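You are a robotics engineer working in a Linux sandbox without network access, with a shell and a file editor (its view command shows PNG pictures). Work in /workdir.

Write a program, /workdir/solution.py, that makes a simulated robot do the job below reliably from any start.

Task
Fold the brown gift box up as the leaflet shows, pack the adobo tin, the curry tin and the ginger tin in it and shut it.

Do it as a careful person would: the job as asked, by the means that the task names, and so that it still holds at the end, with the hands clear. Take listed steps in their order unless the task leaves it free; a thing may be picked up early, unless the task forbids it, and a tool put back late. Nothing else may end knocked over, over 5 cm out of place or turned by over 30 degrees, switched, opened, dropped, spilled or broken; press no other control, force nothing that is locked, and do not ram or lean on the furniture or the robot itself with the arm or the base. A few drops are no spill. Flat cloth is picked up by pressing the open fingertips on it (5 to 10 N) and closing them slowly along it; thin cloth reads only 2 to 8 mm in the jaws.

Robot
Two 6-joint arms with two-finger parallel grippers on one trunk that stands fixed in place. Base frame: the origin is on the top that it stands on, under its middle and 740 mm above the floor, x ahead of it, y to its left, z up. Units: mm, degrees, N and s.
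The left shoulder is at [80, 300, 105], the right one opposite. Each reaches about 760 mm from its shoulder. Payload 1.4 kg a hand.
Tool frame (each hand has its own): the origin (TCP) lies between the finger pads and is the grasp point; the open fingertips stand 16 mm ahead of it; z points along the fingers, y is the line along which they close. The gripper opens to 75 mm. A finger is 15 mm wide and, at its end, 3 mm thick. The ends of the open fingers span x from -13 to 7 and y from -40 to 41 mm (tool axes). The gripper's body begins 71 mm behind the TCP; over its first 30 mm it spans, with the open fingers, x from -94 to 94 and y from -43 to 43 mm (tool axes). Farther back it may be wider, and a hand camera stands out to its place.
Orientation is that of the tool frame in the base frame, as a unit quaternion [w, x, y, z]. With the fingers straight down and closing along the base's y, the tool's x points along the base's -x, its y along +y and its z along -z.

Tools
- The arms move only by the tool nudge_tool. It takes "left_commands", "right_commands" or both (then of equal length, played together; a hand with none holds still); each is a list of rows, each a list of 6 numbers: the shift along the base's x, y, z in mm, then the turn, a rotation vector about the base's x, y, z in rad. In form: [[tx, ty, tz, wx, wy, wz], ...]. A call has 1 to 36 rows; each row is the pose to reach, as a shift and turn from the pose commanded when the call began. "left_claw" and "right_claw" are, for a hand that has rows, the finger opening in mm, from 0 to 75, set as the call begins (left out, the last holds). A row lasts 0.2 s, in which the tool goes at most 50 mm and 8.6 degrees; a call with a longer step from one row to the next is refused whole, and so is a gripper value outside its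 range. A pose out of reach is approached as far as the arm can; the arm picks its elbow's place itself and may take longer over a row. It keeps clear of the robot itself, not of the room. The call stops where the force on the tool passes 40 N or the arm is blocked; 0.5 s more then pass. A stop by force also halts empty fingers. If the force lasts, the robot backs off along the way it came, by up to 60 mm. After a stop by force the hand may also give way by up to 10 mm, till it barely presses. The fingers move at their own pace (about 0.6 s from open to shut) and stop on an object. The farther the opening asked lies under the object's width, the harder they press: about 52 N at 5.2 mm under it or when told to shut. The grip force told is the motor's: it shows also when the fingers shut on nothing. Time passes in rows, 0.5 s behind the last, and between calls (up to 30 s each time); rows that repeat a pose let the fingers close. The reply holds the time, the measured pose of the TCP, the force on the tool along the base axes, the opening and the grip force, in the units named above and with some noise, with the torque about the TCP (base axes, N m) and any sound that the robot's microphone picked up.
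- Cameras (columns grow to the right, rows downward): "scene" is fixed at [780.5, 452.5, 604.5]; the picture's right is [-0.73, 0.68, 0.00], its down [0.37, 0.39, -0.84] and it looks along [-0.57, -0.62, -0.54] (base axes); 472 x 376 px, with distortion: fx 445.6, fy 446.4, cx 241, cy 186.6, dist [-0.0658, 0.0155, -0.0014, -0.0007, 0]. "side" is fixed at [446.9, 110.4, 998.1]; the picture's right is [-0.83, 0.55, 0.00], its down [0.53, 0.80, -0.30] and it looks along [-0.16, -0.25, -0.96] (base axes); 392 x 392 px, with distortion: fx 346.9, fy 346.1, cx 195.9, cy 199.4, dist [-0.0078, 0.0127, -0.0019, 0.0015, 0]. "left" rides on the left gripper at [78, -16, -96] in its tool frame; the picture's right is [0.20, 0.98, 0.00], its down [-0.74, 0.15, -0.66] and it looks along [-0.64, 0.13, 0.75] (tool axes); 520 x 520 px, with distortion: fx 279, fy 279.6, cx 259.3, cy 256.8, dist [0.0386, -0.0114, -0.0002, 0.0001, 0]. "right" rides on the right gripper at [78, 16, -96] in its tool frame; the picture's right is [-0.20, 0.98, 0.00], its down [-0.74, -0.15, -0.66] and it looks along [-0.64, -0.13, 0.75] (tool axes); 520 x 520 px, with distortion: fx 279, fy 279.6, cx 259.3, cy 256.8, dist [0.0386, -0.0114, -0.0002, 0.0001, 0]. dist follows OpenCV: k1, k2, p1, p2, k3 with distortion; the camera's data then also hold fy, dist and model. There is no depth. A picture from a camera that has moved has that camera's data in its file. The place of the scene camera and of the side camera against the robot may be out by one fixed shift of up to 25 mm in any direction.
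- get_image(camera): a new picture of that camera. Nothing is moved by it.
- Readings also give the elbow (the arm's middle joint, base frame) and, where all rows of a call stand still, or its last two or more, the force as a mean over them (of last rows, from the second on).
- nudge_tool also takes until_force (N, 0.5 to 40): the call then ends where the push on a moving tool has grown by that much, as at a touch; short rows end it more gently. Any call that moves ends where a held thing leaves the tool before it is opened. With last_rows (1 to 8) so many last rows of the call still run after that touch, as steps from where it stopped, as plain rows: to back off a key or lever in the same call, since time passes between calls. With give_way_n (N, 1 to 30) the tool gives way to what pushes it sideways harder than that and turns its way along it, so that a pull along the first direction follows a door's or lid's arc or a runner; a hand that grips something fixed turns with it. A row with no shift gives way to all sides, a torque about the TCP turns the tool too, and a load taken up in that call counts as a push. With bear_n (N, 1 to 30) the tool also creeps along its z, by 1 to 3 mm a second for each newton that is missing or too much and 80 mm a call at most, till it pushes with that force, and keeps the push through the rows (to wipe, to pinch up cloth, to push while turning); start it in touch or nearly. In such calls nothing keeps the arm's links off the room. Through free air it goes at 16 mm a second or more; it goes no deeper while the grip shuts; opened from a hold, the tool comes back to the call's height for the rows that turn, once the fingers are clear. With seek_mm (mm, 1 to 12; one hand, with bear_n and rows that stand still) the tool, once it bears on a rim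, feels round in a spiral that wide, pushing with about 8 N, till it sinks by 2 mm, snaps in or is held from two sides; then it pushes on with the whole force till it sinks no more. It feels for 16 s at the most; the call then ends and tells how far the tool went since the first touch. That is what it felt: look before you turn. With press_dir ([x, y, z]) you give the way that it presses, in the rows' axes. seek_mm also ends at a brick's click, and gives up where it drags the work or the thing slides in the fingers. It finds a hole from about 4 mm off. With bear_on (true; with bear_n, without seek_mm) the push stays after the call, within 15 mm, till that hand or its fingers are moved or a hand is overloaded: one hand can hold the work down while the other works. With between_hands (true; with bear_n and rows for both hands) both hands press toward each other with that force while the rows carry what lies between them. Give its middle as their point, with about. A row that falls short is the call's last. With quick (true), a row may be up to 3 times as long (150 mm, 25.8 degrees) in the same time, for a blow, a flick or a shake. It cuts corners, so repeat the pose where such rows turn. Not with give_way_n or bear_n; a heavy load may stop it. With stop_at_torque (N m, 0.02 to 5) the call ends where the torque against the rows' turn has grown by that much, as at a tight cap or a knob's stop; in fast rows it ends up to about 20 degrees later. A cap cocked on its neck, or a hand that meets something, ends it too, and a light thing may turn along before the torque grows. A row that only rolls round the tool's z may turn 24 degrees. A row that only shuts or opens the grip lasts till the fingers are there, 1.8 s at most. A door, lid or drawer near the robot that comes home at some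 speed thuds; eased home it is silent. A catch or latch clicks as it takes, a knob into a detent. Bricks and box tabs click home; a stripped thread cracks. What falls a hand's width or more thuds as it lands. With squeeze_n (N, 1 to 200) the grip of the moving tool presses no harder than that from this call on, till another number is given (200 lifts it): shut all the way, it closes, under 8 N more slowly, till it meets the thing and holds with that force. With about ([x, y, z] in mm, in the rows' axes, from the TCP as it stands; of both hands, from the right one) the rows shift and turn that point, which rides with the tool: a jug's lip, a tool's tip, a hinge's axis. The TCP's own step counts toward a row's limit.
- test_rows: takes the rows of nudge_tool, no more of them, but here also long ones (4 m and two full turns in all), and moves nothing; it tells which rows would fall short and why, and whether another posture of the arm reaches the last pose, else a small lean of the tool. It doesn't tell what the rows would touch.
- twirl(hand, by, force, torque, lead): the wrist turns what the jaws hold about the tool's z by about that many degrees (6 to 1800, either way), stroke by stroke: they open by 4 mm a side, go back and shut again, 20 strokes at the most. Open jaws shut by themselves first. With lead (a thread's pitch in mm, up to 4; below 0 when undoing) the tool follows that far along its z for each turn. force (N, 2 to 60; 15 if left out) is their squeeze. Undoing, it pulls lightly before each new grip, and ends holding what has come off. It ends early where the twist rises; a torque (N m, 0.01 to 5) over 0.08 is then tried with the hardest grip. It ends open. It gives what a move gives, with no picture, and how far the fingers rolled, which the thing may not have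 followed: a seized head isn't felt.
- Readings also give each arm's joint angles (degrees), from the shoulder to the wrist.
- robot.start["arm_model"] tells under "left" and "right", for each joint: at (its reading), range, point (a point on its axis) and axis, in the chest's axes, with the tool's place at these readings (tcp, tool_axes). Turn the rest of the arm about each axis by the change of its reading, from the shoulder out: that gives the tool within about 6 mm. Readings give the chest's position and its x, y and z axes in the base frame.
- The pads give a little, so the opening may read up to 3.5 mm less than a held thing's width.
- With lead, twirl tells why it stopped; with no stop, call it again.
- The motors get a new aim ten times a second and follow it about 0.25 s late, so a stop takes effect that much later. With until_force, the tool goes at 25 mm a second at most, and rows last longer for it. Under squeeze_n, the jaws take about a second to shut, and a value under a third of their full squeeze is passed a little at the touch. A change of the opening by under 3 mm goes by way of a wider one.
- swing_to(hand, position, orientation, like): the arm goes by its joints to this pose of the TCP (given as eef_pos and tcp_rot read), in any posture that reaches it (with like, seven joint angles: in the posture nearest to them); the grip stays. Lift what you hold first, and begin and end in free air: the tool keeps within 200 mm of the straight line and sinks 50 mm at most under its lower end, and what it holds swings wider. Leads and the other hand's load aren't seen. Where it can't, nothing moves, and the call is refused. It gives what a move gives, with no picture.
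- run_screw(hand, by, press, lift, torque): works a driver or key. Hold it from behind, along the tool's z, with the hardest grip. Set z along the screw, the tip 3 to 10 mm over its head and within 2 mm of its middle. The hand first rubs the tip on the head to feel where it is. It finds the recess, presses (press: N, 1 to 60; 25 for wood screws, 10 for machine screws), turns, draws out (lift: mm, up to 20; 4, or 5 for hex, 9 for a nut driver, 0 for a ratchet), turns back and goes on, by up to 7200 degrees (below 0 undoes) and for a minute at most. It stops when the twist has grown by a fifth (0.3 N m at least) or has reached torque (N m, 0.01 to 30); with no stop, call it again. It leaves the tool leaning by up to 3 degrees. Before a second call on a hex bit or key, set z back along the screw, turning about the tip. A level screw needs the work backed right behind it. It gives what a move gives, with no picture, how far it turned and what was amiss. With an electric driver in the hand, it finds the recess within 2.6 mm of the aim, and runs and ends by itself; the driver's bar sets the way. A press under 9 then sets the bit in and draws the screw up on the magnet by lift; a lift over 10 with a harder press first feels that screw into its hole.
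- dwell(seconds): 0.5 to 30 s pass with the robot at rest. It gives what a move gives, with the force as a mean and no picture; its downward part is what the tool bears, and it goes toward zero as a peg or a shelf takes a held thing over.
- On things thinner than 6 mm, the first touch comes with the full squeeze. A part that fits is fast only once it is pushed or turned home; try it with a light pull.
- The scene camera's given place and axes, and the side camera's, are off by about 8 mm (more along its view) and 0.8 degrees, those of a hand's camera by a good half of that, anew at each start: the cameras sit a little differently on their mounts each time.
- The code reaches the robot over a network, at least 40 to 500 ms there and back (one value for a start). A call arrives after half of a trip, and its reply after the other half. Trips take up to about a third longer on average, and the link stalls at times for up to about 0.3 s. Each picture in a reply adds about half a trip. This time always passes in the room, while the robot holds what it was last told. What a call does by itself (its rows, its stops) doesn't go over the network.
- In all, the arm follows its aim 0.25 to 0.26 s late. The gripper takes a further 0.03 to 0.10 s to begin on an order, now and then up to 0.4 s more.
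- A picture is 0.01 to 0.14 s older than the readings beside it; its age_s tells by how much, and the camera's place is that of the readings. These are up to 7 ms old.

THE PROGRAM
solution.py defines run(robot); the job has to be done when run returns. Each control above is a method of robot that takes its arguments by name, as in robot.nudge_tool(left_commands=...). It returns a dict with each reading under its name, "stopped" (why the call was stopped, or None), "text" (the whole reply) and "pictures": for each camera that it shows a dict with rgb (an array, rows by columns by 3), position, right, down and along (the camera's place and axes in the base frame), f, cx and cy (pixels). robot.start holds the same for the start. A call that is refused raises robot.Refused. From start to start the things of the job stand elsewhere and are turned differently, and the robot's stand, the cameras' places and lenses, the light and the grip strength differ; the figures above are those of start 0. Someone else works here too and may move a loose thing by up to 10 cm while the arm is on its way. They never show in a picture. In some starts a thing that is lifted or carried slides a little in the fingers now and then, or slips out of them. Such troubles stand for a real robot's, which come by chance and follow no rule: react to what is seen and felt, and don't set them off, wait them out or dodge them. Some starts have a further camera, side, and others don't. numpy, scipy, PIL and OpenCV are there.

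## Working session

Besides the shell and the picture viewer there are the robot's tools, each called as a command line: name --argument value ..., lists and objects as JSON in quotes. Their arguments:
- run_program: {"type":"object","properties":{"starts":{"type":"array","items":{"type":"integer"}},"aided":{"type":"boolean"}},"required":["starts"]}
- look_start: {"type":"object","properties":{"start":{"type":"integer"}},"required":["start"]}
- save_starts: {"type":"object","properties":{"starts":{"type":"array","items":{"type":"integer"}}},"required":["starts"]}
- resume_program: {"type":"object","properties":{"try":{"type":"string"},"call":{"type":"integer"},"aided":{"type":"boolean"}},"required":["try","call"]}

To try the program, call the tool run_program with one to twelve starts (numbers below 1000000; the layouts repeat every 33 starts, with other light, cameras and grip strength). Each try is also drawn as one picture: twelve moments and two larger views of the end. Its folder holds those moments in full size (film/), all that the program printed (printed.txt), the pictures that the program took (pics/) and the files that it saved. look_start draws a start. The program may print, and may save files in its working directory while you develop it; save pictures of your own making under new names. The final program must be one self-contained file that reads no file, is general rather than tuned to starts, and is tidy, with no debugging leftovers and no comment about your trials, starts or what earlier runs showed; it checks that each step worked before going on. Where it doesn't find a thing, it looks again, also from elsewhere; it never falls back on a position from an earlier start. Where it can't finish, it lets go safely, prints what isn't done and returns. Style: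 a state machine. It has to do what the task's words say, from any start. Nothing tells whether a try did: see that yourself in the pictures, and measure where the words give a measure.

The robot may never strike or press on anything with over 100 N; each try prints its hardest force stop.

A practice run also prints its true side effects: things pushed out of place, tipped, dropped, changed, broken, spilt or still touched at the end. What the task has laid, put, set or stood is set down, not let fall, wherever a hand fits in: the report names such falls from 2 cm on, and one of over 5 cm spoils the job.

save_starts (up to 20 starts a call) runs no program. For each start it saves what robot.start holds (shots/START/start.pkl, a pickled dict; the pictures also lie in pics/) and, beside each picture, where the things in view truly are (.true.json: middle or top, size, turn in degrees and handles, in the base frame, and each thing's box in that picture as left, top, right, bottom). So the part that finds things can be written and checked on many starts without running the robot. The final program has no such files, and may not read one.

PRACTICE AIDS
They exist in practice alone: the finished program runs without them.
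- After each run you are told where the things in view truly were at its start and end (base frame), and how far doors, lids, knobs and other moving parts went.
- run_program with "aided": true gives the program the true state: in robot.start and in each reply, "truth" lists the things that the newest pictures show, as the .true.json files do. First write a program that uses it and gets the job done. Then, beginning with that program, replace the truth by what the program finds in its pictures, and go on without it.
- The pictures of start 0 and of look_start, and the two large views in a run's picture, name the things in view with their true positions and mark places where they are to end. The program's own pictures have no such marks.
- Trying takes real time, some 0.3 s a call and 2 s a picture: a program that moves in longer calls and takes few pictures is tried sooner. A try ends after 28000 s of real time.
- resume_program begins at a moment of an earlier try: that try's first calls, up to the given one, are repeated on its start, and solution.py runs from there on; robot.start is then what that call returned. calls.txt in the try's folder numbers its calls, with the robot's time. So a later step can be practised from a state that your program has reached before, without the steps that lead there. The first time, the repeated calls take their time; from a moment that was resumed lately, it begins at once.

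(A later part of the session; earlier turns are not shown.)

```bash
cd /workdir; cat src/g_worker.py; sed -n 1,300p src/h_job.py | head -c 16000
```

```text
# ------------------------------------------------------------------------------------------------------------ working

class Need(NamedTuple):
    """Aims that a hand has to reach from one side of the box."""
    hand: str
    aims: list
    side: int = 0


class Worker:
    """Looks at the table, gets the hands about on it and moves the box to where they can work on it.

    The near arm is the one on whose side the box is worked on, and the far arm is the other.
    """
    BASE_CORNERS = np.array([(f, u, 0) for f in (-64, 64) for u in (-103, 103)], float)
    BOARD_BALLS = np.array([(f, u, -18) for f in (-25, 25) for u in np.linspace(-115, 115, 8)])

    def __init__(self, robot):
        self.body = Body(robot)
        self.world = World(self.body.arms)
        self.random = np.random.default_rng(1)
        self.views = {camera: View(camera, picture, self.body.joints(camera) if camera in HANDS else None, self.body.shape(camera))
                      for camera, picture in robot.start["pictures"].items()}
        self.fixed = [camera for camera in ("side", "scene") if camera in self.views]
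        self.tins, self.board, self.edge = {}, None, None
        self.near, self.far, self.holders = "right", "left", set()

    def look(self, *cameras):
        """Takes pictures and corrects the estimate with them; gives how well the best one fits."""
        for camera in cameras:
            self.views[camera] = self.body.picture(camera)
        return max(self.world.correct(self.views[camera]) or 0 for camera in cameras)

    def things(self):
        centres = np.vstack([*self.tins.values(), *(self.board.points(self.BOARD_BALLS) if self.board else ()), (0, 0, 0)])
        return Balls(centres, np.full(len(centres), 28.0))

    def planner(self, hand, gap=None, load=None):
        across = np.r_[self.things().centres[:, 1], -SIDE[self.near] * 490, -SIDE[self.far] * 320]
        bounds = np.array([(-110, across.min() - 130), (900, across.max() + 130)])
        return Planner(self.body, hand, self.world.box(), self.things(), bounds, max(self.body.gap(hand), gap or 0), load)

    def travel(self, hand, aim, claw=None, margin=25, load=None):
        self.body.follow(hand, self.planner(hand, claw, load).way(self.body.arms[hand].reach(aim), margin, self.random), claw)

    def park(self, hand):
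        """Takes a hand to its own side, out of the other's way."""
        spots = [(x, y, z) for z in (130, 170) for y in ((470, 400, 330) if hand == self.near else (330, 300)) for x in (290, 240)]
        for x, y, z in spots:
            place = np.array([x, -SIDE[hand] * y, z], float)
            aim = Aim.of(place, -UP, self.body.arms[hand].foot - place)
            if self.planner(hand).clearance(self.body.arms[hand].solve(aim)[0]) > 25:
                break
        if norm(self.body.aim(hand).place - aim.place) > 20:
            self.travel(hand, aim)

    def viewpoints(self, hand, targets, distances, margin):
        """Free and reachable joint readings at which a hand's camera faces one of these points."""
        count = 1500
        tilt, heading, roll = self.random.uniform([0, 0, 0], [65, 360, 360], (count, 3)).T
        axes = turn_about(2, heading) @ turn_about(1, 180 - tilt) @ turn_about(2, roll)
        distance = self.random.uniform(*distances, count)
        seen = np.c_[78 - 0.26 * distance, np.zeros(count), 0.97 * distance - 96]
        places = targets[self.random.integers(len(targets), size=count)] - np.einsum("nij,nj->ni", axes, seen)
        joints, room = self.body.arms[hand].solve(Aim(places, axes))
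        joints = joints[room > 8]
        return joints[self.planner(hand, 75).clearance(joints) > margin] if len(joints) else joints

    def visit(self, hand, choices, worth, margin):
        """Goes to the best of these viewpoints to which there is a way; gives whether there was one."""
        for best in np.argsort(worth)[::-1][:4]:
            try:
                corners = self.planner(hand, 75).way(choices[best], margin, self.random)
            except Trouble:
                continue
            self.body.follow(hand, corners, 75)
            return True
        return False

    def effort(self, hand, joints):
        return norm((joints - self.body.joints(hand)) * Planner.LEVERS)

    def inspect(self, hand, parts, margin=35):
        """Takes a picture from the viewpoint that tells most about these values; gives how well it fits."""
        choices = self.viewpoints(hand, self.world.box().rim(), (190, 340), margin)[:45]
        worth = [self.world.gain(self.views[hand].imagined(self.body.arms[hand], joints, self.body.shape(hand, joints)), parts)
                 - 0.002 * self.effort(hand, joints) for joints in choices]
        return self.look(hand) if self.visit(hand, choices, worth, margin) else 0

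    def locate(self, *hands, spread=6, rocking=0.3, creases=None):
        """Finds the box again and measures these creases, given with their expected angles; these hands take a close look."""
        creases = creases or {}
        self.world.expect_angles(creases, 8)
        views = [self.body.picture(camera) for camera in self.fixed]
        self.world.track(views, spread, rocking)
        for hand in hands:
            self.inspect(hand, np.r_[self.world.at["pose"], self.world.at["creases"]])
            views.append(self.views[hand])
        unseen = self.world.read_creases(views, creases)
        for hand in (hands * 2)[:2]:
            if unseen:
                self.inspect(hand, self.world.creases(*unseen))
                views.append(self.views[hand])
                unseen = self.world.read_creases(views, {name: creases[name] for name in unseen})
        if creases:
            self.world.correct(views[-1])

    def view_of(self, hand, target, margin=45):
        """A picture of a spot on the table, taken by a hand from a viewpoint near by."""
        choices = self.viewpoints(hand, np.array([target]), (220, 360), margin)
        steepness = -self.body.arms[hand].true(choices).axes[:, 2] @ [-0.64, 0, 0.75]
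        self.visit(hand, choices, steepness - 0.0005 * self.effort(hand, choices), margin)
        return self.world.orient(self.body.picture(hand))

    def frame(self, hand, side=0):
        return Frame(self.world.pose, side or SIDE[hand])

    def perform(self, hand, gesture, side=0):
        frame = self.frame(hand, side)
        for stroke in gesture:
            self.body.move(hand, *map(frame.place, stroke.aims), mm=stroke.mm, claw=stroke.claw, hold=stroke.hold)
            self.body.wait(stroke.wait)

    def approach(self, hand, gesture, side=0, load=None):
        """Goes through free air to where a gesture begins, and makes sure from there that the box is still in its place."""
        for _ in range(3):
            before = self.world.pose
            self.travel(hand, self.frame(hand, side).place(gesture[0].aims[0]), gesture[0].claw, load=load)
            if not self.holders:
                self.locate(spread=1.5, rocking=0.1)
            if not load:
                self.look(hand)
            if norm((self.world.pose - before) * [1, 1, 2]) < 15:
                return
        raise Trouble("the box does not stay in its place")

    def do(self, hand, gesture, side=0):
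        self.approach(hand, gesture, side)
        self.perform(hand, gesture, side)

    def check_grip(self, hand, what, least=0.8, most=5.0):
        if not least < self.body.gap(hand) < most:
            raise Trouble(f"the {hand} hand has not got {what}")

    def take(self, hand, gesture, what, least=0.8, most=5.0, side=0):
        self.do(hand, gesture, side)
        self.check_grip(hand, what, least, most)
        self.holders.add(hand)

    def carry(self, hand, *stations, moment=0):
        """Slides the box through these poses by the grip that a hand has on it."""
        held = Frame(self.world.pose).local(self.body.aim(hand)).shifted(2 * UP).pushing(-1.5 * UP, moment * UP)
        self.body.move(hand, *(Frame(station).place(held) for station in stations), mm=15, degrees=6)
        self.world.expect_pose(stations[-1], 10, 1.5)
        self.check_grip(hand, "the box any more", 0.8, 14)

    def seat(self, hand, push):
        """Presses the box down on the table by the grip that a hand has on it, and keeps up this push."""
        aim = self.body.aim(hand)
        self.body.move(hand, aim.shifted(-8 * UP).pushing(-16 * UP))
        self.body.move(hand, aim.shifted((self.body.pose(hand).place[2] + 2 - aim.place[2]) * UP).pushing(-push * UP), hold=1)

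    def release(self, hand, claw=40, back=70, aside=(0, 0, 0)):
        self.holders.discard(hand)
        self.body.relax(hand)
        self.body.grip(hand, claw, hold=0, squeeze_n=200)
        for share in (1, 0.7, 0.4):
            clear = self.body.aim(hand).backed(back * share)
            try:
                return self.body.move(hand, clear, clear.shifted(np.multiply(aside, share)), hold=1)
            except Stopped:
                return None
            except Trouble:
                continue

    def let_go(self, hand):
        """Frees a hand from whatever it may hold or touch."""
        if self.planner(hand).clearance(self.body.joints(hand)) < 15:
            self.release(hand, min(75, self.body.gap(hand) + 20), 55, 15 * UP)
        self.holders.discard(hand)

    def mirrored(self, pose):
        """A pose that is given for work on the robot's right, taken to the side where the work is."""
        x, y, yaw = pose
        return np.array([x, y, yaw] if self.near == "right" else [x, -y, 180 - yaw], float)

    def rooms(self, poses, needs):
        """For each pose of the box, the room that is left to the arms' limits and to the things around."""
        rooms = []
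        for hand, aims, side in needs:
            frames, planner = Frame(poses, side or SIDE[hand]), self.planner(hand)
            for aim in map(frames.place, aims):
                joints, room = self.body.arms[hand].solve(aim)
                rooms += [2.5 * room, planner.fixed_clearance(self.body.balls(hand, joints, 40)) + 8]
                if norm(aim.force).max() > 7:
                    command = self.body.balls(hand, self.body.strained(hand, joints, aim.force, aim.moment), 40)
                    rooms.append(trunk_clearance(command) + 15)
        return rooms

    def floor_room(self, poses):
        """For each pose of the box, its distance from the board and the tins."""
        rim, frames = self.frame("right").inside(self.world.box().rim()[::6]), Frame(poses)
        things = self.things().part(slice(0, -1))
        return Balls(frames.points(rim), np.zeros(len(rim))).gap_to(things) if len(things.radii) else np.full(len(poses), 99.0)

    def station_rooms(self, poses, needs, jut):
        support = jut - self.edge.overhang(Frame(poses).points(self.BASE_CORNERS)).max(-1)
        return [self.floor_room(poses), support + 25, *self.rooms(poses, needs)]

    def station(self, wish, needs, freedom=(90, 160, 22), overhang=None, sweep=(0,), jut=-8, stay=False):
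        """The pose near a wished one that suits these needs best, and the room that it leaves.

        An overhang (point, least, most) keeps a point of the box so far beyond the table's edge.  With a sweep, the box is
        to be turned by each of those angles as well.  The base's corners may jut out over the edge by so much.  The box
        may be allowed to stay where it is if that is good enough.
        """
        now = self.world.pose
        if stay and np.min(self.station_rooms(now[None], needs, jut)) > 14:
            return now, 14
        best = wish = np.array([wish[0], wish[1], now[2] + wrapped(wish[2] - now[2])])
        for count, share in ((160, 1), (70, 0.4), (50, 0.15)):
            poses = best + self.random.uniform(-1, 1, (count, 3)) * freedom * share * (np.arange(count)[:, None] > 0)
            if overhang:
                beyond = self.edge.overhang(Frame(poses).point(overhang[0]))
                poses[:, :2] -= np.outer(beyond - np.clip(beyond, *overhang[1:]), self.edge.outward[:2])
            rooms = [self.floor_room(now + (poses - now) * part) + 30 * (1 - part) for part in (0.35, 0.7)]
            rooms = np.minimum(rooms + [room for angle in sweep for room in self.station_rooms(poses + [0, 0, angle], needs, jut)], 25)
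            scores = rooms.min(0) + rooms.mean(0) - norm((poses - wish) * [1, 1, 3]) / 25
            best = poses[scores.argmax()]
        return best, rooms.min(0)[scores.argmax()]


# ------------------------------------------------------------------------------------------------------------ the job

class Job(Worker):
    """The state machine.  Each state is a method that does one step, checks it and names the next state."""
    PATIENCE = 14
    LOOKOUTS = [(hand, np.array([x, -SIDE[hand] * y, 0.0])) for x, y in ((300, 150), (280, 560), (460, 300)) for hand in HANDS]

    def __init__(self, robot):
        super().__init__(robot)
        self.state, self.setbacks, self.album = "survey", 0, list(self.views.values())
        self.calibrated, self.creased, self.built, self.packed, self.load, self.shut = [], False, [], {}, None, False
        self.ear_side, self.camera_side, self.packer = 0, 1, "left"

    # ---- stations

    def ear_hand(self):
        """The hand and the side of the front ear that is nearest to the table's edge."""
        lead = self.frame("right").axes[:, 1] @ self.edge.outward
        self.ear_side = -1 if lead < 0.17 - 0.12 * self.ear_side else 1
        return NAME_OF[-self.ear_side], self.ear_side

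    def ear_station(self):
        hand, side = self.ear_hand()
        needs = [Need(hand, aims_of(TAKE_EAR, LIFT_EAR), side)]
        return self.station(self.world.pose, needs, (0, 220, 0), (EAR_SPOT * [1, side, 1], 0, 0), jut=40)

    def bend_station(self, hand, side):
        needs = [Need(hand, [*aims_of(LIFT_EAR, take_raised_ear(50), BEND_FRONT), BEND_FRONT[-1].aims[-1].backed(45).shifted(30 * UP)], side),
                 Need(self.near, aims_of(take_wall(30, 0, 0, self.camera_side)))]
        return self.station((*self.world.pose[:2], 92 + self.edge.heading), needs, (170, 200, 20))

    def turn_plan(self):
        """The camera's side, the place for turning the blank end for end and the angle to turn it by."""
        plans = []
        yaw = self.world.pose[2]
        ahead = (self.mirrored((0, 0, 288))[2] + self.edge.heading - yaw) % 360
        for camera in (1, -1):
            for angle in (ahead, ahead - 360):
                place, room = self.station((*self.mirrored((310, -170, 0))[:2], yaw), [Need(self.near, [wall_aim(0, 0, camera)])],
                                           (90, 220, 0), sweep=np.linspace(0, angle, 7))
                plans.append((room - abs(angle) / 40, camera, place, angle))
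        return max(plans, key=lambda plan: plan[0])

    def lid_station(self):
        needs = [Need(self.near, [wall_aim(0, 0, self.camera_side), *aims_of(pin_down(10))]),
                 Need(self.far, aims_of(TAKE_FLAT_LID, raise_lid(0), crease_back(lid_aim(95), 95)))]
        wish = self.mirrored((355, -205, 288)) + [0, 0, self.edge.heading]
        return self.station(wish, needs, (60, 200, 20), (WING_SPOT * [1, SIDE[self.far], 1], 28, 70), jut=15)

    def side_gestures(self, hand):
        inward, backward, lean = (38, 0, 15) if hand == self.far else (20, 12, 25)
        return sweep_ears(inward, backward, self.world.angle(hand + " back ear")), lift_side(lean)

    def side_station(self, hand):
        hold, wish = (HOLD_FRONT, (305, -255, 268)) if hand == self.far else (SIDE_GRIP, (375, -165, 245))
        work = aims_of(*self.side_gestures(hand), CREASE_EARS, ROLL_SIDE, PRESS_SIDE, NUDGE_BACK if hand == self.far else [])
        return self.station(self.mirrored(wish), [Need(OTHER[hand], [hold]), Need(hand, work[::2])], jut=5)

    def packing_station(self):
        needs = [Need(self.far, [SIDE_GRIP]), Need(self.packer, [aim for spot in TIN_SPOTS for aim in put_tin(*spot)[::2]])]
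        both, room = self.station(self.mirrored((350, -150, 256)), needs + self.wing_needs())
        return (both, room) if room > 16 else self.station(self.mirrored((310, -150, 268)), needs, stay=True)

    def slant(self, hand):
        return 45 if hand == self.far else 60

    def wing_needs(self):
        return [Need(hand, [*aims_of(take_wing(-5, self.slant(hand))), *(wing_aim(wing, -5, self.slant(hand)) for wing in (70, 98))])
                for hand in HANDS]

    def wing_station(self):
        return self.station(self.mirrored((360, -150, 252)), [*self.wing_needs(), Need(self.far, [SIDE_GRIP])], stay=True)

    def tuck_station(self):
        needs = [*(Need(hand, [wing_aim(98, 45, self.slant(hand))]) for hand in HANDS),
                 Need(self.near, aims_of(CATCH_LID, PRESS_LID[:1], STEADY[1:])), Need(self.far, aims_of(take_flap(70), tuck_flap())[::2])]
        return self.station(self.mirrored((365, -150, 266)), needs, jut=0)

    # ---- looking

    def find_blank(self):
        self.world.expect_pose((280, 0, 90), 20, 0.02)
        self.world.expect_pose(self.world.search(self.album, np.array([290, 0, 180]), (170, 450, 180)), 25, 0.02)
        return max(self.world.correct(view) or 0 for view in sorted(self.album, key=lambda view: view.camera in HANDS)) > 0.55

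    def find_surroundings(self):
        """Finds the table's edge, the tins and the board that they stand on in a row; gives whether all were found."""
        views = [self.world.orient(view) for view in self.album]
        self.edge = TableEdge.find(views, self.world.box())
        for name in TINS:
            for choice in ([view for view in views if view.camera in self.fixed], views):
                place = find_tin(choice, name, np.array([200, 150, 0]), 620, 4, edge=self.edge)
                if place is not None:
                    self.tins[name] = place
                    break
        if len(self.tins) < len(TINS) or not self.edge:
            return False
        places = np.array(list(self.tins.values()))[:, :2]
        along = np.linalg.svd(places - places.mean(0))[2][0]
        self.board = Frame((*places.mean(0), math.degrees(math.atan2(along[1], along[0]))))
        return True

    def look_round(self, found):
        """Adds pictures from more and more places to the album until a search succeeds in them."""
        for hand, spot in self.LOOKOUTS:
            if found():
                return
            self.album += [self.view_of(hand, spot), *map(self.body.picture, self.fixed)]
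            self.park(hand)
        if not found():
            raise Trouble("the blank, a tin or the table's edge is not in sight")

    def floor_under(self, place):
        if self.is_inside(place):
            return CARD
        return BOARD_HEIGHT if (abs(self.board.inside(place)[:2]) < (50, 140)).all() else 0

    def is_inside(self, place):
        return len(self.built) == 2 and (abs(Frame(self.world.pose).inside(place)[:2]) < (52, 84)).all()

    def spot_tin(self, views, name, centre, reach):
        """Where the views show a tin within reach of a centre, on the board, on the table or in the box; else None."""
        views = [self.world.orient(view) for view in views]
        rough = find_tin(views, name, centre, reach, 2 + reach // 200, CARD, self.edge)
        return rough if rough is None else find_tin(views, name, rough, 20, 1.5, self.floor_under(rough))

    def seek_tin(self, name, centre):
        """Looks for a tin with the fixed cameras, then with a hand, round where it should be, in the box and all over."""
        place = self.spot_tin(map(self.body.picture, self.fixed), name, centre, 600)
        for hand, spot in [(self.packer, centre), (self.packer, self.world.box().centre), *self.LOOKOUTS]:
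            if place is not None:
                return place
            place = self.spot_tin([self.view_of(hand, spot)], name, spot, 300)
            if hand != self.packer:
                self.park(hand)
        raise Trouble(f"the {name} is not in sight")

    def calibrate(self, hand):
        """Measures an arm's true geometry from pictures of the flat blank."""
        views = [self.views[hand]]
        for _ in range(7):
            self.inspect(hand, np.r_[self.world.at[hand + " arm"], self.world.at[hand]], 50)
            views.append(self.views[hand])
        self.world.sight_fingertips(views)
        self.park(hand)
        self.album += views[1:]
        self.calibrated.append(hand)

    def lid_lean(self):
        return self.world.angle("back") + self.world.angle("lid") - 90

    def present(self, *names):
        return {name: self.world.angle(name) for name in names}

    def is_rolled(self, hand):
        """Whether the inner wall of a hand's side has been rolled over before."""
        return self.world.angle(hand + " top") + self.world.angle(hand + " inner") > 60

    def confirm(self, name, least):
        if self.world.angle(name) < least:
            raise Trouble(f"the crease '{name}' stands at only {self.world.angle(name):.0f} degrees")

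    # ---- states

    def survey(self):
        """Finds the things, chooses the side to work on and measures the arms."""
        if not self.calibrated:
            self.look_round(self.find_blank)
            self.look_round(self.find_surroundings)
            self.packer = "left" if self.board.origin[1] > 0 else "right"
            middle = (self.world.pose[1] + self.board.origin[1]) / 2
            self.near = self.packer if abs(middle) > 270 else OTHER[self.packer]
            self.far, self.camera_side = OTHER[self.near], SIDE[self.near]
        for hand in (self.near, self.far):
            if hand not in self.calibrated:
                self.calibrate(hand)
        self.look(*self.fixed)
        self.look_round(self.find_surroundings)
        return "drag_to_edge"

    def drag_to_edge(self):
        """Slides the blank until a front ear hangs over the table's edge, where a finger fits under it."""
        for _ in range(7):
            station, _ = self.ear_station()
            way = (station - self.world.pose) * [1, 1, 0]
            if -20 < way @ self.edge.outward < 7 and norm(way) < 40:
                return "lift_ear"
            self.drag(way - 5 * unit(way))
        raise Trouble("the blank does not slide to the table's edge")

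    def drag_plan(self, way):
        """The hand and the spot on the base for dragging the blank, and as much of the way as that hand can go."""
        plans = []
        for hand in HANDS:
            for spot in DRAG_SPOTS:
                shares = np.array([0, 0.35, 0.7, 1])
                rooms = np.min(self.rooms(self.world.pose + np.outer(shares, way), [Need(hand, [spot, spot.shifted(45 * UP)], 1)]), axis=0)
                plans += [(min(*rooms[:i + 1], 20) + 15 * shares[i] - norm(spot.tip) / 30, hand, spot, shares[i]) for i in (1, 2, 3)]
        _, hand, spot, share = max(plans, key=lambda plan: plan[0])
        return hand, Frame(self.world.pose).place(spot), way * share

    def drag(self, way):
        before, (hand, spot, way) = self.world.pose, self.drag_plan(way)
        self.park(OTHER[hand])
        self.travel(hand, spot.shifted(45 * UP), 75)
        self.locate(spread=3, rocking=0.02)
        if norm(self.world.pose - before) > 15:
            return
        pull = spot.pushing(14 * (0.7 * unit(way) - UP))
        self.body.move(hand, spot.shifted(8 * UP), hold=0)
        self.body.move(hand, spot.pushing(-14 * UP), mm=6)
        self.body.move(hand, pull, pull.shifted(way), mm=15)
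        self.body.relax(hand)
        self.body.move(hand, self.body.aim(hand).shifted(60 * UP))
        self.world.expect_pose(before + 0.8 * way, 20)
        self.locate(hand, spread=6 + 0.15 * norm(way), rocking=0.02)

    def lift_ear(self):
        """Takes the overhanging ear, folds it up and pulls the blank back onto the table by it."""
        hand, side = self.ear_hand()
        ear = NAME_OF[side] + " front ear"
        self.park(OTHER[hand])
        self.take(hand, TAKE_EAR, "the ear", side=side)
        self.perform(hand, LIFT_EAR, side)
        self.world.expect_angles({ear: 88}, 5)
        self.carry(hand, self.bend_station(hand, side)[0])
        self.release(hand, 50, 50)
        self.locate(hand, spread=12, creases={ear: 50})
        self.confirm(ear, 25)
        return "bend_front"

    def bend_front(self):
        """Folds the front wall up by its raised ear."""
        side = max(NAME_OF, key=lambda side: self.world.angle(NAME_OF[side] + " front ear"))
        hand, ear = NAME_OF[-side], NAME_OF[side] + " front ear"
        self.take(hand, take_raised_ear(self.world.angle(ear)), "the ear", side=side)
        self.perform(hand, BEND_FRONT, side)
        self.release(hand, 30, 45, 30 * UP)
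        self.locate(hand, spread=12, creases={"front": 31, ear: 49})
        self.confirm("front", 18)
        return "turn_round"

    def hold_front(self, u, skew, camera):
        self.take(self.near, take_wall(self.world.angle("front"), u, skew, camera), "the front wall")
        self.world.expect_angles({"front": 88}, 3)

    def turn_round(self):
        """Turns the blank by its front wall, so that the lid lies away from the robot with a wing over the table's edge."""
        _, self.camera_side, place, angle = self.turn_plan()
        self.park(self.far)
        self.hold_front(0, 0, self.camera_side)
        self.carry(self.near, place)
        self.carry(self.near, *(place + [0, 0, part] for part in np.linspace(0, angle, 11)[1:]), moment=0.1 * np.sign(angle))
        self.carry(self.near, self.lid_station()[0])
        self.seat(self.near, 8)
        self.locate(self.far, spread=12, rocking=1)
        return "raise_back"

    def raise_back(self):
        """Folds the back wall up by the lid."""
        self.take(self.far, TAKE_FLAT_LID, "the lid")
        self.perform(self.far, raise_lid(25))
        self.release(self.near, 60, 85)
        self.world.expect_angles({"lid": 0}, 5)
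        self.locate(self.near, spread=10, rocking=1, creases={"back": 93, "front": 50})
        self.confirm("back", 70)
        return "crease_back"

    def crease_back(self):
        """Bends the back wall far over while the other hand pins the blank down, so that the wall stays upright."""
        pin = pin_down(next((f for f in range(-45, 30, 15) if self.edge.overhang(self.frame(self.near).point((f, 205, 0))) < -12), 30))
        self.do(self.near, pin)
        self.holders.add(self.near)
        if self.far not in self.holders:
            self.take(self.far, take_raised_lid(self.world.angle("back"), self.world.angle("lid")), "the lid")
        over, back = crease_back(self.frame(self.far).local(self.body.pose(self.far)), self.world.angle("back"))
        try:
            self.perform(self.far, [over])
        except Stopped:
            self.perform(self.near, pin[-1:])
            self.body.move(self.far, self.body.aim(self.far).pushing(-9 * UP))
        self.body.wait(90)
        self.perform(self.far, [back])
        self.release(self.far, 60, 100)
        self.release(self.near, 0, 50)
        self.world.expect_angles({"lid": 0, "left wing": 0, "right wing": 0}, 4)
        self.locate(*HANDS, spread=6, creases={"back": 85, "front": 48, "left back ear": -20, "right back ear": -20})
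        self.confirm("back", 75)
        self.creased = True
        return "fold_ears"

    def side_hand(self):
        """The hand whose side of the box is the next to build."""
        return self.near if self.built else self.far

    def hold_side(self):
        self.take(self.far, TAKE_SIDE, "the side wall", 5, 14)
```

```bash
cd /workdir; sed -n 296,600p src/h_job.py; cat dev/debug.py
```

```text
        return self.near if self.built else self.far

    def hold_side(self):
        self.take(self.far, TAKE_SIDE, "the side wall", 5, 14)

    def present_side(self, hand):
        """The other hand takes the box, if it hasn't got it, and holds it down where this one can build its side."""
        if OTHER[hand] in self.holders:
            return
        self.park(hand)
        if self.built:
            self.hold_side()
        else:
            self.hold_front(60, -28, -1)
        self.carry(OTHER[hand], self.side_station(hand)[0])
        self.seat(OTHER[hand], 12)
        self.locate(hand, spread=10, rocking=0.6, creases=self.present(hand + " back ear"))

    def fold_ears(self):
        """Folds both ears of a side far in, so that they stay square to their walls."""
        hand = self.side_hand()
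        ears = (hand + " front ear", hand + " back ear")
        self.present_side(hand)
        self.do(hand, self.side_gestures(hand)[0])
        self.perform(hand, CREASE_EARS)
        self.locate(hand, spread=3, creases={"back": 82, **dict.fromkeys(ears, 95)})
        for ear in ears:
            self.confirm(ear, 82)
        return "roll_side"

    def raise_side(self, hand):
        """The holding hand tips the box, which lifts the side wall's free end so that the other gets under it."""
        holder, lift = OTHER[hand], self.side_gestures(hand)[1]
        self.approach(hand, lift)
        frame, held = self.frame(hand), self.body.aim(holder)
        self.body.move(holder, held.turned(turn(9 * SIDE[hand] * frame.axes[:, 0]), frame.point((0, -103, 0))).pushing())
        self.perform(hand, lift[1:2])
        self.body.play({hand: self.body.line(hand, [frame.place(lift[2].aims[0])], 10), holder: self.body.line(holder, [held.pushing(), held], 10)})
        self.perform(hand, lift[3:])

    def sink_tabs(self, hand):
        """Pinches the doubled wall, which brings its tabs over their slots, and slides down it until they click."""
        clicks = self.body.clicks
        for squeeze in (8, 6, 11, 8):
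            self.body.grip(hand, 24, hold=0, squeeze_n=200)
            self.perform(hand, PINCH_SIDE)
            if 5 < self.body.gap(hand) < 11:
                self.body.grip(hand, 0, hold=3, squeeze_n=squeeze)
                self.perform(hand, SINK_SIDE)
            self.body.relax(hand)
            if self.body.clicks > clicks:
                break
        self.check_grip(hand, "the doubled side wall", 5, 11)
        self.body.grip(hand, 30, squeeze_n=200)
        self.perform(hand, PRESS_SIDE)
        if self.body.clicks == clicks:
            raise Trouble("the side wall's tabs have not clicked")

    def roll_side(self):
        """Raises the outer wall, rolls the inner wall over the ears and presses its tabs home."""
        hand = self.side_hand()
        self.present_side(hand)
        if not self.built:
            self.do(hand, NUDGE_BACK)
        if self.is_rolled(hand):
            self.do(hand, RESUME_ROLL)
        else:
            self.raise_side(hand)
            self.perform(hand, ROLL_SIDE)
        self.world.expect_angles({hand + " outer": 55, hand + " top": 48, hand + " inner": 65}, 8)
        self.sink_tabs(hand)
        self.world.expect_angles({f"{hand} {panel}": 90 for panel in ("front ear", "back ear", "top", "inner")}, 1.5)
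        self.world.expect_angles({hand + " outer": 90, "front": 86, "back": 86}, 3)
        self.release(OTHER[hand])
        self.locate(hand, creases={hand + " outer": 90})
        self.confirm(hand + " outer", 80)
        self.built.append(hand)
        return "fetch_tin" if len(self.built) == 2 else "fold_ears"

    def shift_box(self, station):
        if norm((station - self.world.pose) * [1, 1, 3]) > 25:
            self.park(self.near)
            self.hold_side()
            self.carry(self.far, station)
            self.seat(self.far, 3)
            self.release(self.far, 35)
            self.locate(self.far, spread=10)

    def tin_grip(self, place, axes):
        """A grip on a tin with the lean of these axes, from the direction that leaves most room."""
        turned = turn_about(2, np.arange(0, 360, 10.0)) @ axes
        grips = Aim(place + 2 * UP - turned @ TIN_GRIP, turned)
        planner, rooms = self.planner(self.packer), []
        for lift in (0, 70):
            joints, room = self.body.arms[self.packer].solve(grips.shifted(lift * UP))
            shape = self.body.balls(self.packer, joints, 75)
            rooms += [room, 2 * planner.fixed_clearance(shape) + 25, 2 * planner.box.gap_to(shape.part(MOVING)) + 15]
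        best = (np.minimum(rooms, 40).min(0) + 0.1 * np.minimum(rooms, 60).mean(0)).argmax()
        return Aim(grips.place[best], turned[best])

    def free_spot(self):
        """The farthest of the tins' usual spots in the box that is free, else the freest place."""
        spots = np.vstack([TIN_SPOTS, [(f, u) for f in (-3, 12, 22) for u in range(-59, 50, 9)]])
        taken = np.array([(0, 999), *self.packed.values()])
        distances = norm(spots[:, None] + (0, 8) - taken).min(1)
        return spots[np.minimum(distances, 44).argmax()]

    def note_tin(self, name, place):
        self.tins.pop(name, None)
        if self.is_inside(place):
            self.packed[name] = self.frame(self.packer).inside(place)[:2]
        else:
            self.tins[name] = place

    def fetch_tin(self):
        """Picks up the next tin that isn't in the box."""
        hand, name = self.packer, next(name for name in TINS if name not in self.packed)
        if not self.packed:
            self.shift_box(self.packing_station()[0])
        self.park(OTHER[hand])
        axes = self.frame(hand).place(put_tin(*self.free_spot())[-1]).axes
        place = self.tins.pop(name, None)
        for _ in range(4):
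            if place is None:
                place = self.seek_tin(name, self.body.pose(hand).tip * [1, 1, 0])
            if self.is_inside(place):
                self.note_tin(name, place)
                return self.next_step()
            self.travel(hand, self.tin_grip(place, axes).shifted(70 * UP), 75)
            expected, place = place, self.spot_tin([self.body.picture(hand)], name, place, 150)
            if place is not None and norm(place - expected) < 12:
                break
        else:
            raise Trouble(f"the {name} does not stay in its place")
        grip = self.tin_grip(place, axes)
        self.travel(hand, grip.shifted(40 * UP), margin=10)
        self.body.move(hand, grip, mm=12)
        self.body.grip(hand, 0, squeeze_n=30, hold=4)
        self.check_grip(hand, "the " + name, *TIN_GAPS)
        self.load = name
        self.body.move(hand, grip.shifted(45 * UP), mm=15)
        return "stow_tin"

    def stow_tin(self):
        """Sets the held tin down in the box, and looks whether it stands there."""
        hand, name, way = self.packer, self.load, put_tin(*self.free_spot())
        self.approach(hand, [Stroke(way)], load=28)
        self.check_grip(hand, "the " + name, *TIN_GAPS)
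        self.perform(hand, [Stroke(way[1:], mm=12)])
        self.body.relax(hand)
        self.body.grip(hand, 59, squeeze_n=200)
        self.load = None
        self.perform(hand, [Stroke([way[-1].shifted(22 * UP), *way[2:0:-1]])])
        views = [self.body.picture(hand)]
        self.perform(hand, [Stroke(way[:1])])
        self.locate(spread=3)
        place = self.spot_tin(views, name, self.frame(hand).place(way[-1]).tip, 60)
        self.note_tin(name, self.seek_tin(name, self.world.box().centre) if place is None else place)
        return self.next_step()

    def both(self, aims, poses, claw=None):
        """Takes each hand through its aims, in step, while the box goes through these poses."""
        paths = {hand: self.body.line(hand, [Frame(pose, SIDE[hand]).place(aim) for aim, pose in zip(aims[hand], poses)], 40, 8)
                 for hand in HANDS}
        self.body.play(paths, dict.fromkeys(HANDS, claw))

    def leave_wing(self, hand):
        self.release(hand, 16, 35, self.frame(hand).axes @ (0, 45, 10))

    def take_wings(self):
        """Both hands take a wing each; gives the wings' angles as they are held."""
        wings = {hand: max(0, self.world.angle(hand + " wing")) for hand in HANDS}
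        takes = {hand: take_wing(self.lid_lean(), self.slant(hand), wings[hand]) for hand in HANDS}
        for hand in HANDS:
            self.approach(hand, takes[hand])
        for hand in HANDS:
            self.perform(hand, takes[hand][1:2])
        self.both({hand: takes[hand][2].aims * 4 for hand in HANDS}, [self.world.pose] * 4, 0)
        for hand in HANDS:
            self.check_grip(hand, "a wing")
        self.holders.update(HANDS)
        return {hand: max(22, wing) for hand, wing in wings.items()}

    def fold_wings(self):
        """Folds both wings at once, and lowers the lid by them until the side walls keep them in."""
        if self.lid_lean() < 12:
            self.shift_box(self.wing_station()[0])
        self.locate(*HANDS, spread=2, creases=self.present("lid", "left wing", "right wing"))
        wings, lean = self.take_wings(), self.lid_lean()
        start, end, upright = self.world.pose, self.tuck_station()[0], min(lean, 0)
        steps = np.linspace(0, 1, 16)[1:]
        self.both({hand: [wing_aim(wings[hand] + (98 - wings[hand]) * share, lean + (upright - lean) * min(1, 3 * share), self.slant(hand))
                          for share in steps] for hand in HANDS}, [start] * len(steps))
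        lids = upright + (45 - upright) * steps
        self.both({hand: [wing_aim(98, lid, self.slant(hand), push=1.5) for lid in lids] for hand in HANDS},
                  start + np.outer(ramp(lids, 10, 45), end - start))
        self.body.move(self.far, self.body.aim(self.far).pushing(-5 * UP))
        self.world.expect_angles({"left wing": 93, "right wing": 93, "lid": 45}, 5)
        self.world.expect_angles({"back": 88}, 2)
        self.world.expect_pose(end, 8)
        self.leave_wing(self.near)
        self.locate(spread=8)
        self.perform(self.near, CATCH_LID)
        self.leave_wing(self.far)
        self.holders.add(self.near)
        self.locate(spread=4)
        self.perform(self.near, LOWER_LID)
        return self.press_lid()

    def press_lid(self):
        """Presses the lid home, and looks where it comes to rest."""
        if self.near not in self.holders:
            self.do(self.near, REACH_LID)
        self.perform(self.near, PRESS_LID)
        self.holders.discard(self.near)
        tucked = self.world.angle("flap") > 78
        self.world.expect_angles({"back": 90, "left wing": 89, "right wing": 89}, 1.5)
        self.locate(self.near, self.far, spread=12, creases={"lid": 91 if tucked else 66, "flap": 87 if tucked else self.world.angle("flap")})
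        self.confirm("lid", 84 if tucked else 55)
        self.shut = tucked and self.world.angle("flap") > 78
        return "finish" if self.shut else "tuck"

    def tuck(self):
        """One hand steadies the box while the other bends the flap and lowers it in behind the front wall."""
        flap = max(0, self.world.angle("flap"))
        self.do(self.near, STEADY)
        self.holders.add(self.near)
        self.take(self.far, take_flap(self.lid_lean(), flap), "the flap")
        self.perform(self.far, tuck_flap(flap))
        self.holders.clear()
        self.body.relax(self.near)
        self.body.move(self.near, self.body.aim(self.near).shifted(self.frame(self.near).axes @ (0, 15, 70)))
        self.locate(self.far, spread=5, creases={"lid": 70, "flap": 95})
        self.confirm("flap", 78)
        return "press_lid"

    def finish(self):
        for hand in HANDS:
            self.park(hand)
        return None

    def next_step(self):
        """The state that follows from what is done and from how the box stands."""
        angle = self.world.angle
        if len(self.calibrated) < 2 or not self.edge:
            return "survey"
        if not self.creased and angle("front") < 18:
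            return "bend_front" if max(angle("left front ear"), angle("right front ear")) > 25 else "drag_to_edge"
        if not self.creased:
            return "turn_round" if angle("back") < 35 else "crease_back"
        if len(self.built) < 2:
            ears = min(angle(f"{self.side_hand()} {end} ear") for end in ("front", "back"))
            return "roll_side" if ears > 82 or self.is_rolled(self.side_hand()) else "fold_ears"
        if len(self.packed) < len(TINS):
            return "stow_tin" if self.load else "fetch_tin"
        if self.lid_lean() < 50:
            return "fold_wings"
        return "finish" if self.shut else "press_lid" if angle("flap") > 78 else "tuck"

    def recover(self):
        """After a setback: lets go of the box, looks at all its loose creases and goes on from what they show."""
        if not TIN_GAPS[0] < self.body.gap(self.packer) < TIN_GAPS[1]:
            self.load = None
        free = [hand for hand in (self.near, self.far) if not (self.load and hand == self.packer)]
        for hand in free:
            self.let_go(hand)
        if self.calibrated:
            fast = tuple(f"{hand} {panel}" for hand in self.built for panel in ("front ear", "back ear", "outer", "inner"))
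            self.locate(*free, spread=15, creases=self.present(*(name for name in NAMES[1:] if not name.endswith(("top", *fast)))))
        return self.next_step()

    def give_up(self):
        """Sets down what is held, takes the hands clear and says what isn't done."""
        undone = {"folding the box up": len(self.built) < 2, **{"packing the " + name: name not in self.packed for name in TINS},
                  "shutting the box": not self.shut}
        print("Not done:", ", ".join(step for step, left in undone.items() if left) or "taking the hands clear")
        for hand in HANDS:
            with contextlib.suppress(Trouble):
                if self.load and hand == self.packer:
                    aim = self.body.aim(hand)
                    self.body.move(hand, aim.shifted((12 - aim.tip[2]) * UP), mm=8)
            with contextlib.suppress(Trouble):
                self.let_go(hand)
                self.park(hand)
        return None

    def step(self):
        try:
            self.state = getattr(self, self.state)()
        except Trouble as trouble:
            print(f"{self.state}: {trouble}")
            self.setbacks += 1
            self.state = "recover" if self.setbacks < self.PATIENCE else "give_up"


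def run(robot):
    job = Job(robot)
    while job.state:
        job.step()


# ---- development layer (never part of the final program)
import base64, io, pickle, time, zlib, traceback
np.set_printoptions(suppress=True, precision=1, linewidth=200)


class Recorder:
    Refused = Exception

    def __init__(self, robot):
        self._robot, self.start, self.log, self.n, self.truth, self.job = robot, robot.start, [], 0, {}, None
        self.Refused = robot.Refused
        self.take(robot.start)

    def take(self, reply):
        for t in reply.get("truth") or []:
            self.truth[t["name"].replace("brown gift box ", "")] = dict(t, n=self.n)

    def __getattr__(self, name):
        def call(**args):
            reply = getattr(self._robot, name)(**args)
            self.n += 1
            self.take(reply)
            body = self.job.body if self.job else None
            self.log.append({"n": self.n, "kind": name, "args": args, "reply": {k: v for k, v in reply.items() if k != "pictures"},
                             "sent": body and copy.deepcopy((body.sent, body.goal, body.lead)), "mean": body and self.job.world.mean.copy(),
                             "cov": name == "get_image" and body and self.job.world.covariance.astype(np.float32)})
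            for line in reply["text"].split("\n"):
                if any(w in line for w in ("short by", "heard")) and name != "test_rows": note(f"   !! {self.n} {line[-70:]}")
            if reply["stopped"]: note(f"   STOP {self.n} {reply['stopped'][:130]}")
            return reply
        return call


class Loader(pickle.Unpickler):
    def find_class(self, module, name):
        return globals()[name] if name in OWN else super().find_class(module, name)


OWN = [k for k, v in list(globals().items()) if isinstance(v, type) and v.__module__ == Trouble.__module__]


class Dumper(pickle.Pickler):
    def persistent_id(self, obj):
        if isinstance(obj, type) and obj.__name__ in OWN: return "c" + obj.__name__
        if isinstance(obj, Recorder): return "robot"
        if isinstance(obj, list) and len(obj) > 4 and isinstance(obj[0], View): return ("album", [])
        if isinstance(obj, np.ndarray) and obj.ndim == 3 and obj.size > 300000: return ("image", obj.shape)
        if isinstance(obj, dict) and "pictures" in obj: return ("reply", {k: v for k, v in obj.items() if k not in ("pictures", "truth")})


def dumped(job):
    out = io.BytesIO(); Dumper(out).dump(job); return zlib.compress(out.getvalue())


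def loaded(data, robot):
    class L(pickle.Unpickler):
        def persistent_load(self, key):
            if key == "robot": return robot
            if isinstance(key, str): return globals()[key[1:]]
            return np.zeros(key[1], np.float32) if key[0] == "image" else key[1]
    return L(io.BytesIO(zlib.decompress(data))).load()


def short(name): return "".join(w[0] for w in name.split())


TRUE_NAMES = {"front": "front wall", "back": "back wall", "lid": "lid", "flap": "tuck flap"}
for _s in HANDS: TRUE_NAMES.update({f"{_s} {a}": f"{_s} {b}" for a, b in (("front ear", "front ear"), ("back ear", "back ear"), ("outer", "outer wall"), ("top", "wall top"), ("inner", "inner wall"), ("wing", "lid wing"))})


def report(job, tag=""):
    rec, w = job.body.robot, job.world
    b = rec.truth.get("brown gift box"); p = w.mean[w.at["pose"]]
    text = f"{rec.n} {tag} {p[0]:.0f},{p[1]:.0f},{p[2] % 360:.0f}"
    if b: text += f" e{p[0] - b['centre'][0]:.0f},{p[1] - b['centre'][1]:.0f},{wrapped(p[2] - b['yaw']):.0f}" + (f" t{b['tilt']}" if b['tilt'] else "")
    for name, true in TRUE_NAMES.items():
        t = rec.truth.get(true, {}); t = t.get("now") if t.get("n", 0) > rec.n - 6 else None
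        if abs(w.angle(name)) > 3 or abs(t or 0) > 3:
            last = SHOWN.get(name, (0, 0))
            if abs(w.angle(name) - last[0]) > 5 or (t is not None and abs(t - last[1]) > 5):
                text += f" {short(name) if ' ' in name else name[:2]}={w.angle(name):.0f}" + ("" if t is None else f"/{t:.0f}"); SHOWN[name] = (w.angle(name), last[1] if t is None else t)
    note(text)


SHOWN, NOTES, SNAP, STOP_AT = {}, [], None, None


def note(text): NOTES.append(text)


def traced(cls, name, after):
    plain = getattr(cls, name)
    def wrapper(self, *a, **k):
        out = plain(self, *a, **k); after(self, out, *a, **k); return out
    setattr(cls, name, wrapper)


traced(Worker, "locate", lambda job, out, *a, **k: (a or k.get("spread", 6) > 3) and report(job, "L"))
traced(World, "read_creases", lambda w, out, *a: out and note("   unseen " + " ".join(map(short, out))))
traced(Worker, "station", lambda job, out, *a, **k: "sweep" in k or note(f"   station {out[0].round()} room {out[1]:.0f}"))
traced(World, "correct", lambda w, out, view, *a, **k: FITS.append((view.camera, out)))
FITS, DEFAULTS, SETBACKS = [], {"setbacks": 0, "ear_side": 0, "packer": "left", "load": None, "shut": False, "creased": True, "calibrated": list(HANDS)}, 3


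def _said(self, *a):
    Exception.__init__(self, *a); st = traceback.extract_stack()[:-1]
    note(f"TROUBLE {a[0][:150]} @ " + " ".join(f.name for f in st if f.filename == st[-1].filename and f.name not in ("run", "step", "wrapper")))


Trouble.__init__ = _said
traced(Job, "note_tin", lambda job, out, name, place: note(f"   {name} at {job.frame(job.packer).inside(place).round()} true {job.body.robot.truth.get(name, {}).get('centre')}"))


def run(robot):
    rec = Recorder(robot)
    if SNAP:
        job = loaded(base64.b85decode(SNAP), rec); rec.n = job.calls
        if "left_joint angles" in robot.start: job.body.reply = robot.start
        for k, v in DEFAULTS.items(): job.__dict__.setdefault(k, v)
    else: job = Job(rec)
    rec.job, line = job, []
    try:
        while job.state and job.state != STOP_AT:
            job.calls = rec.n; open(f"snap_{rec.n}_{job.state}.pkl", "wb").write(dumped(job))
            note(f"== {rec.n} {job.state}"); line.append(f"{rec.n}:{job.state}"); job.step()
            if job.setbacks > SETBACKS: break
        job.calls = rec.n; open(f"snap_{rec.n}_{job.state}.pkl", "wb").write(dumped(job))
    except Trouble as e:
        note(f"TROUBLE {rec.n} {e} " + " ".join(f.name + ":" + str(f.lineno) for f in traceback.extract_tb(e.__traceback__)[2:6]))
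        for c in job.fixed: rec.get_image(camera=c)
        report(job, "end")
    except Exception:
        note(traceback.format_exc()[-900:])
    finally:
        open("notes.txt", "w").write("\n".join(NOTES) + "\n"); print(line[-1:], "setbacks", job.setbacks, f"cpu {time.process_time():.0f}")
        pickle.dump({"log": rec.log, "fits": FITS, "start": {k: v for k, v in robot.start.items() if k != "pictures"}}, open("log.pkl", "wb"))
```

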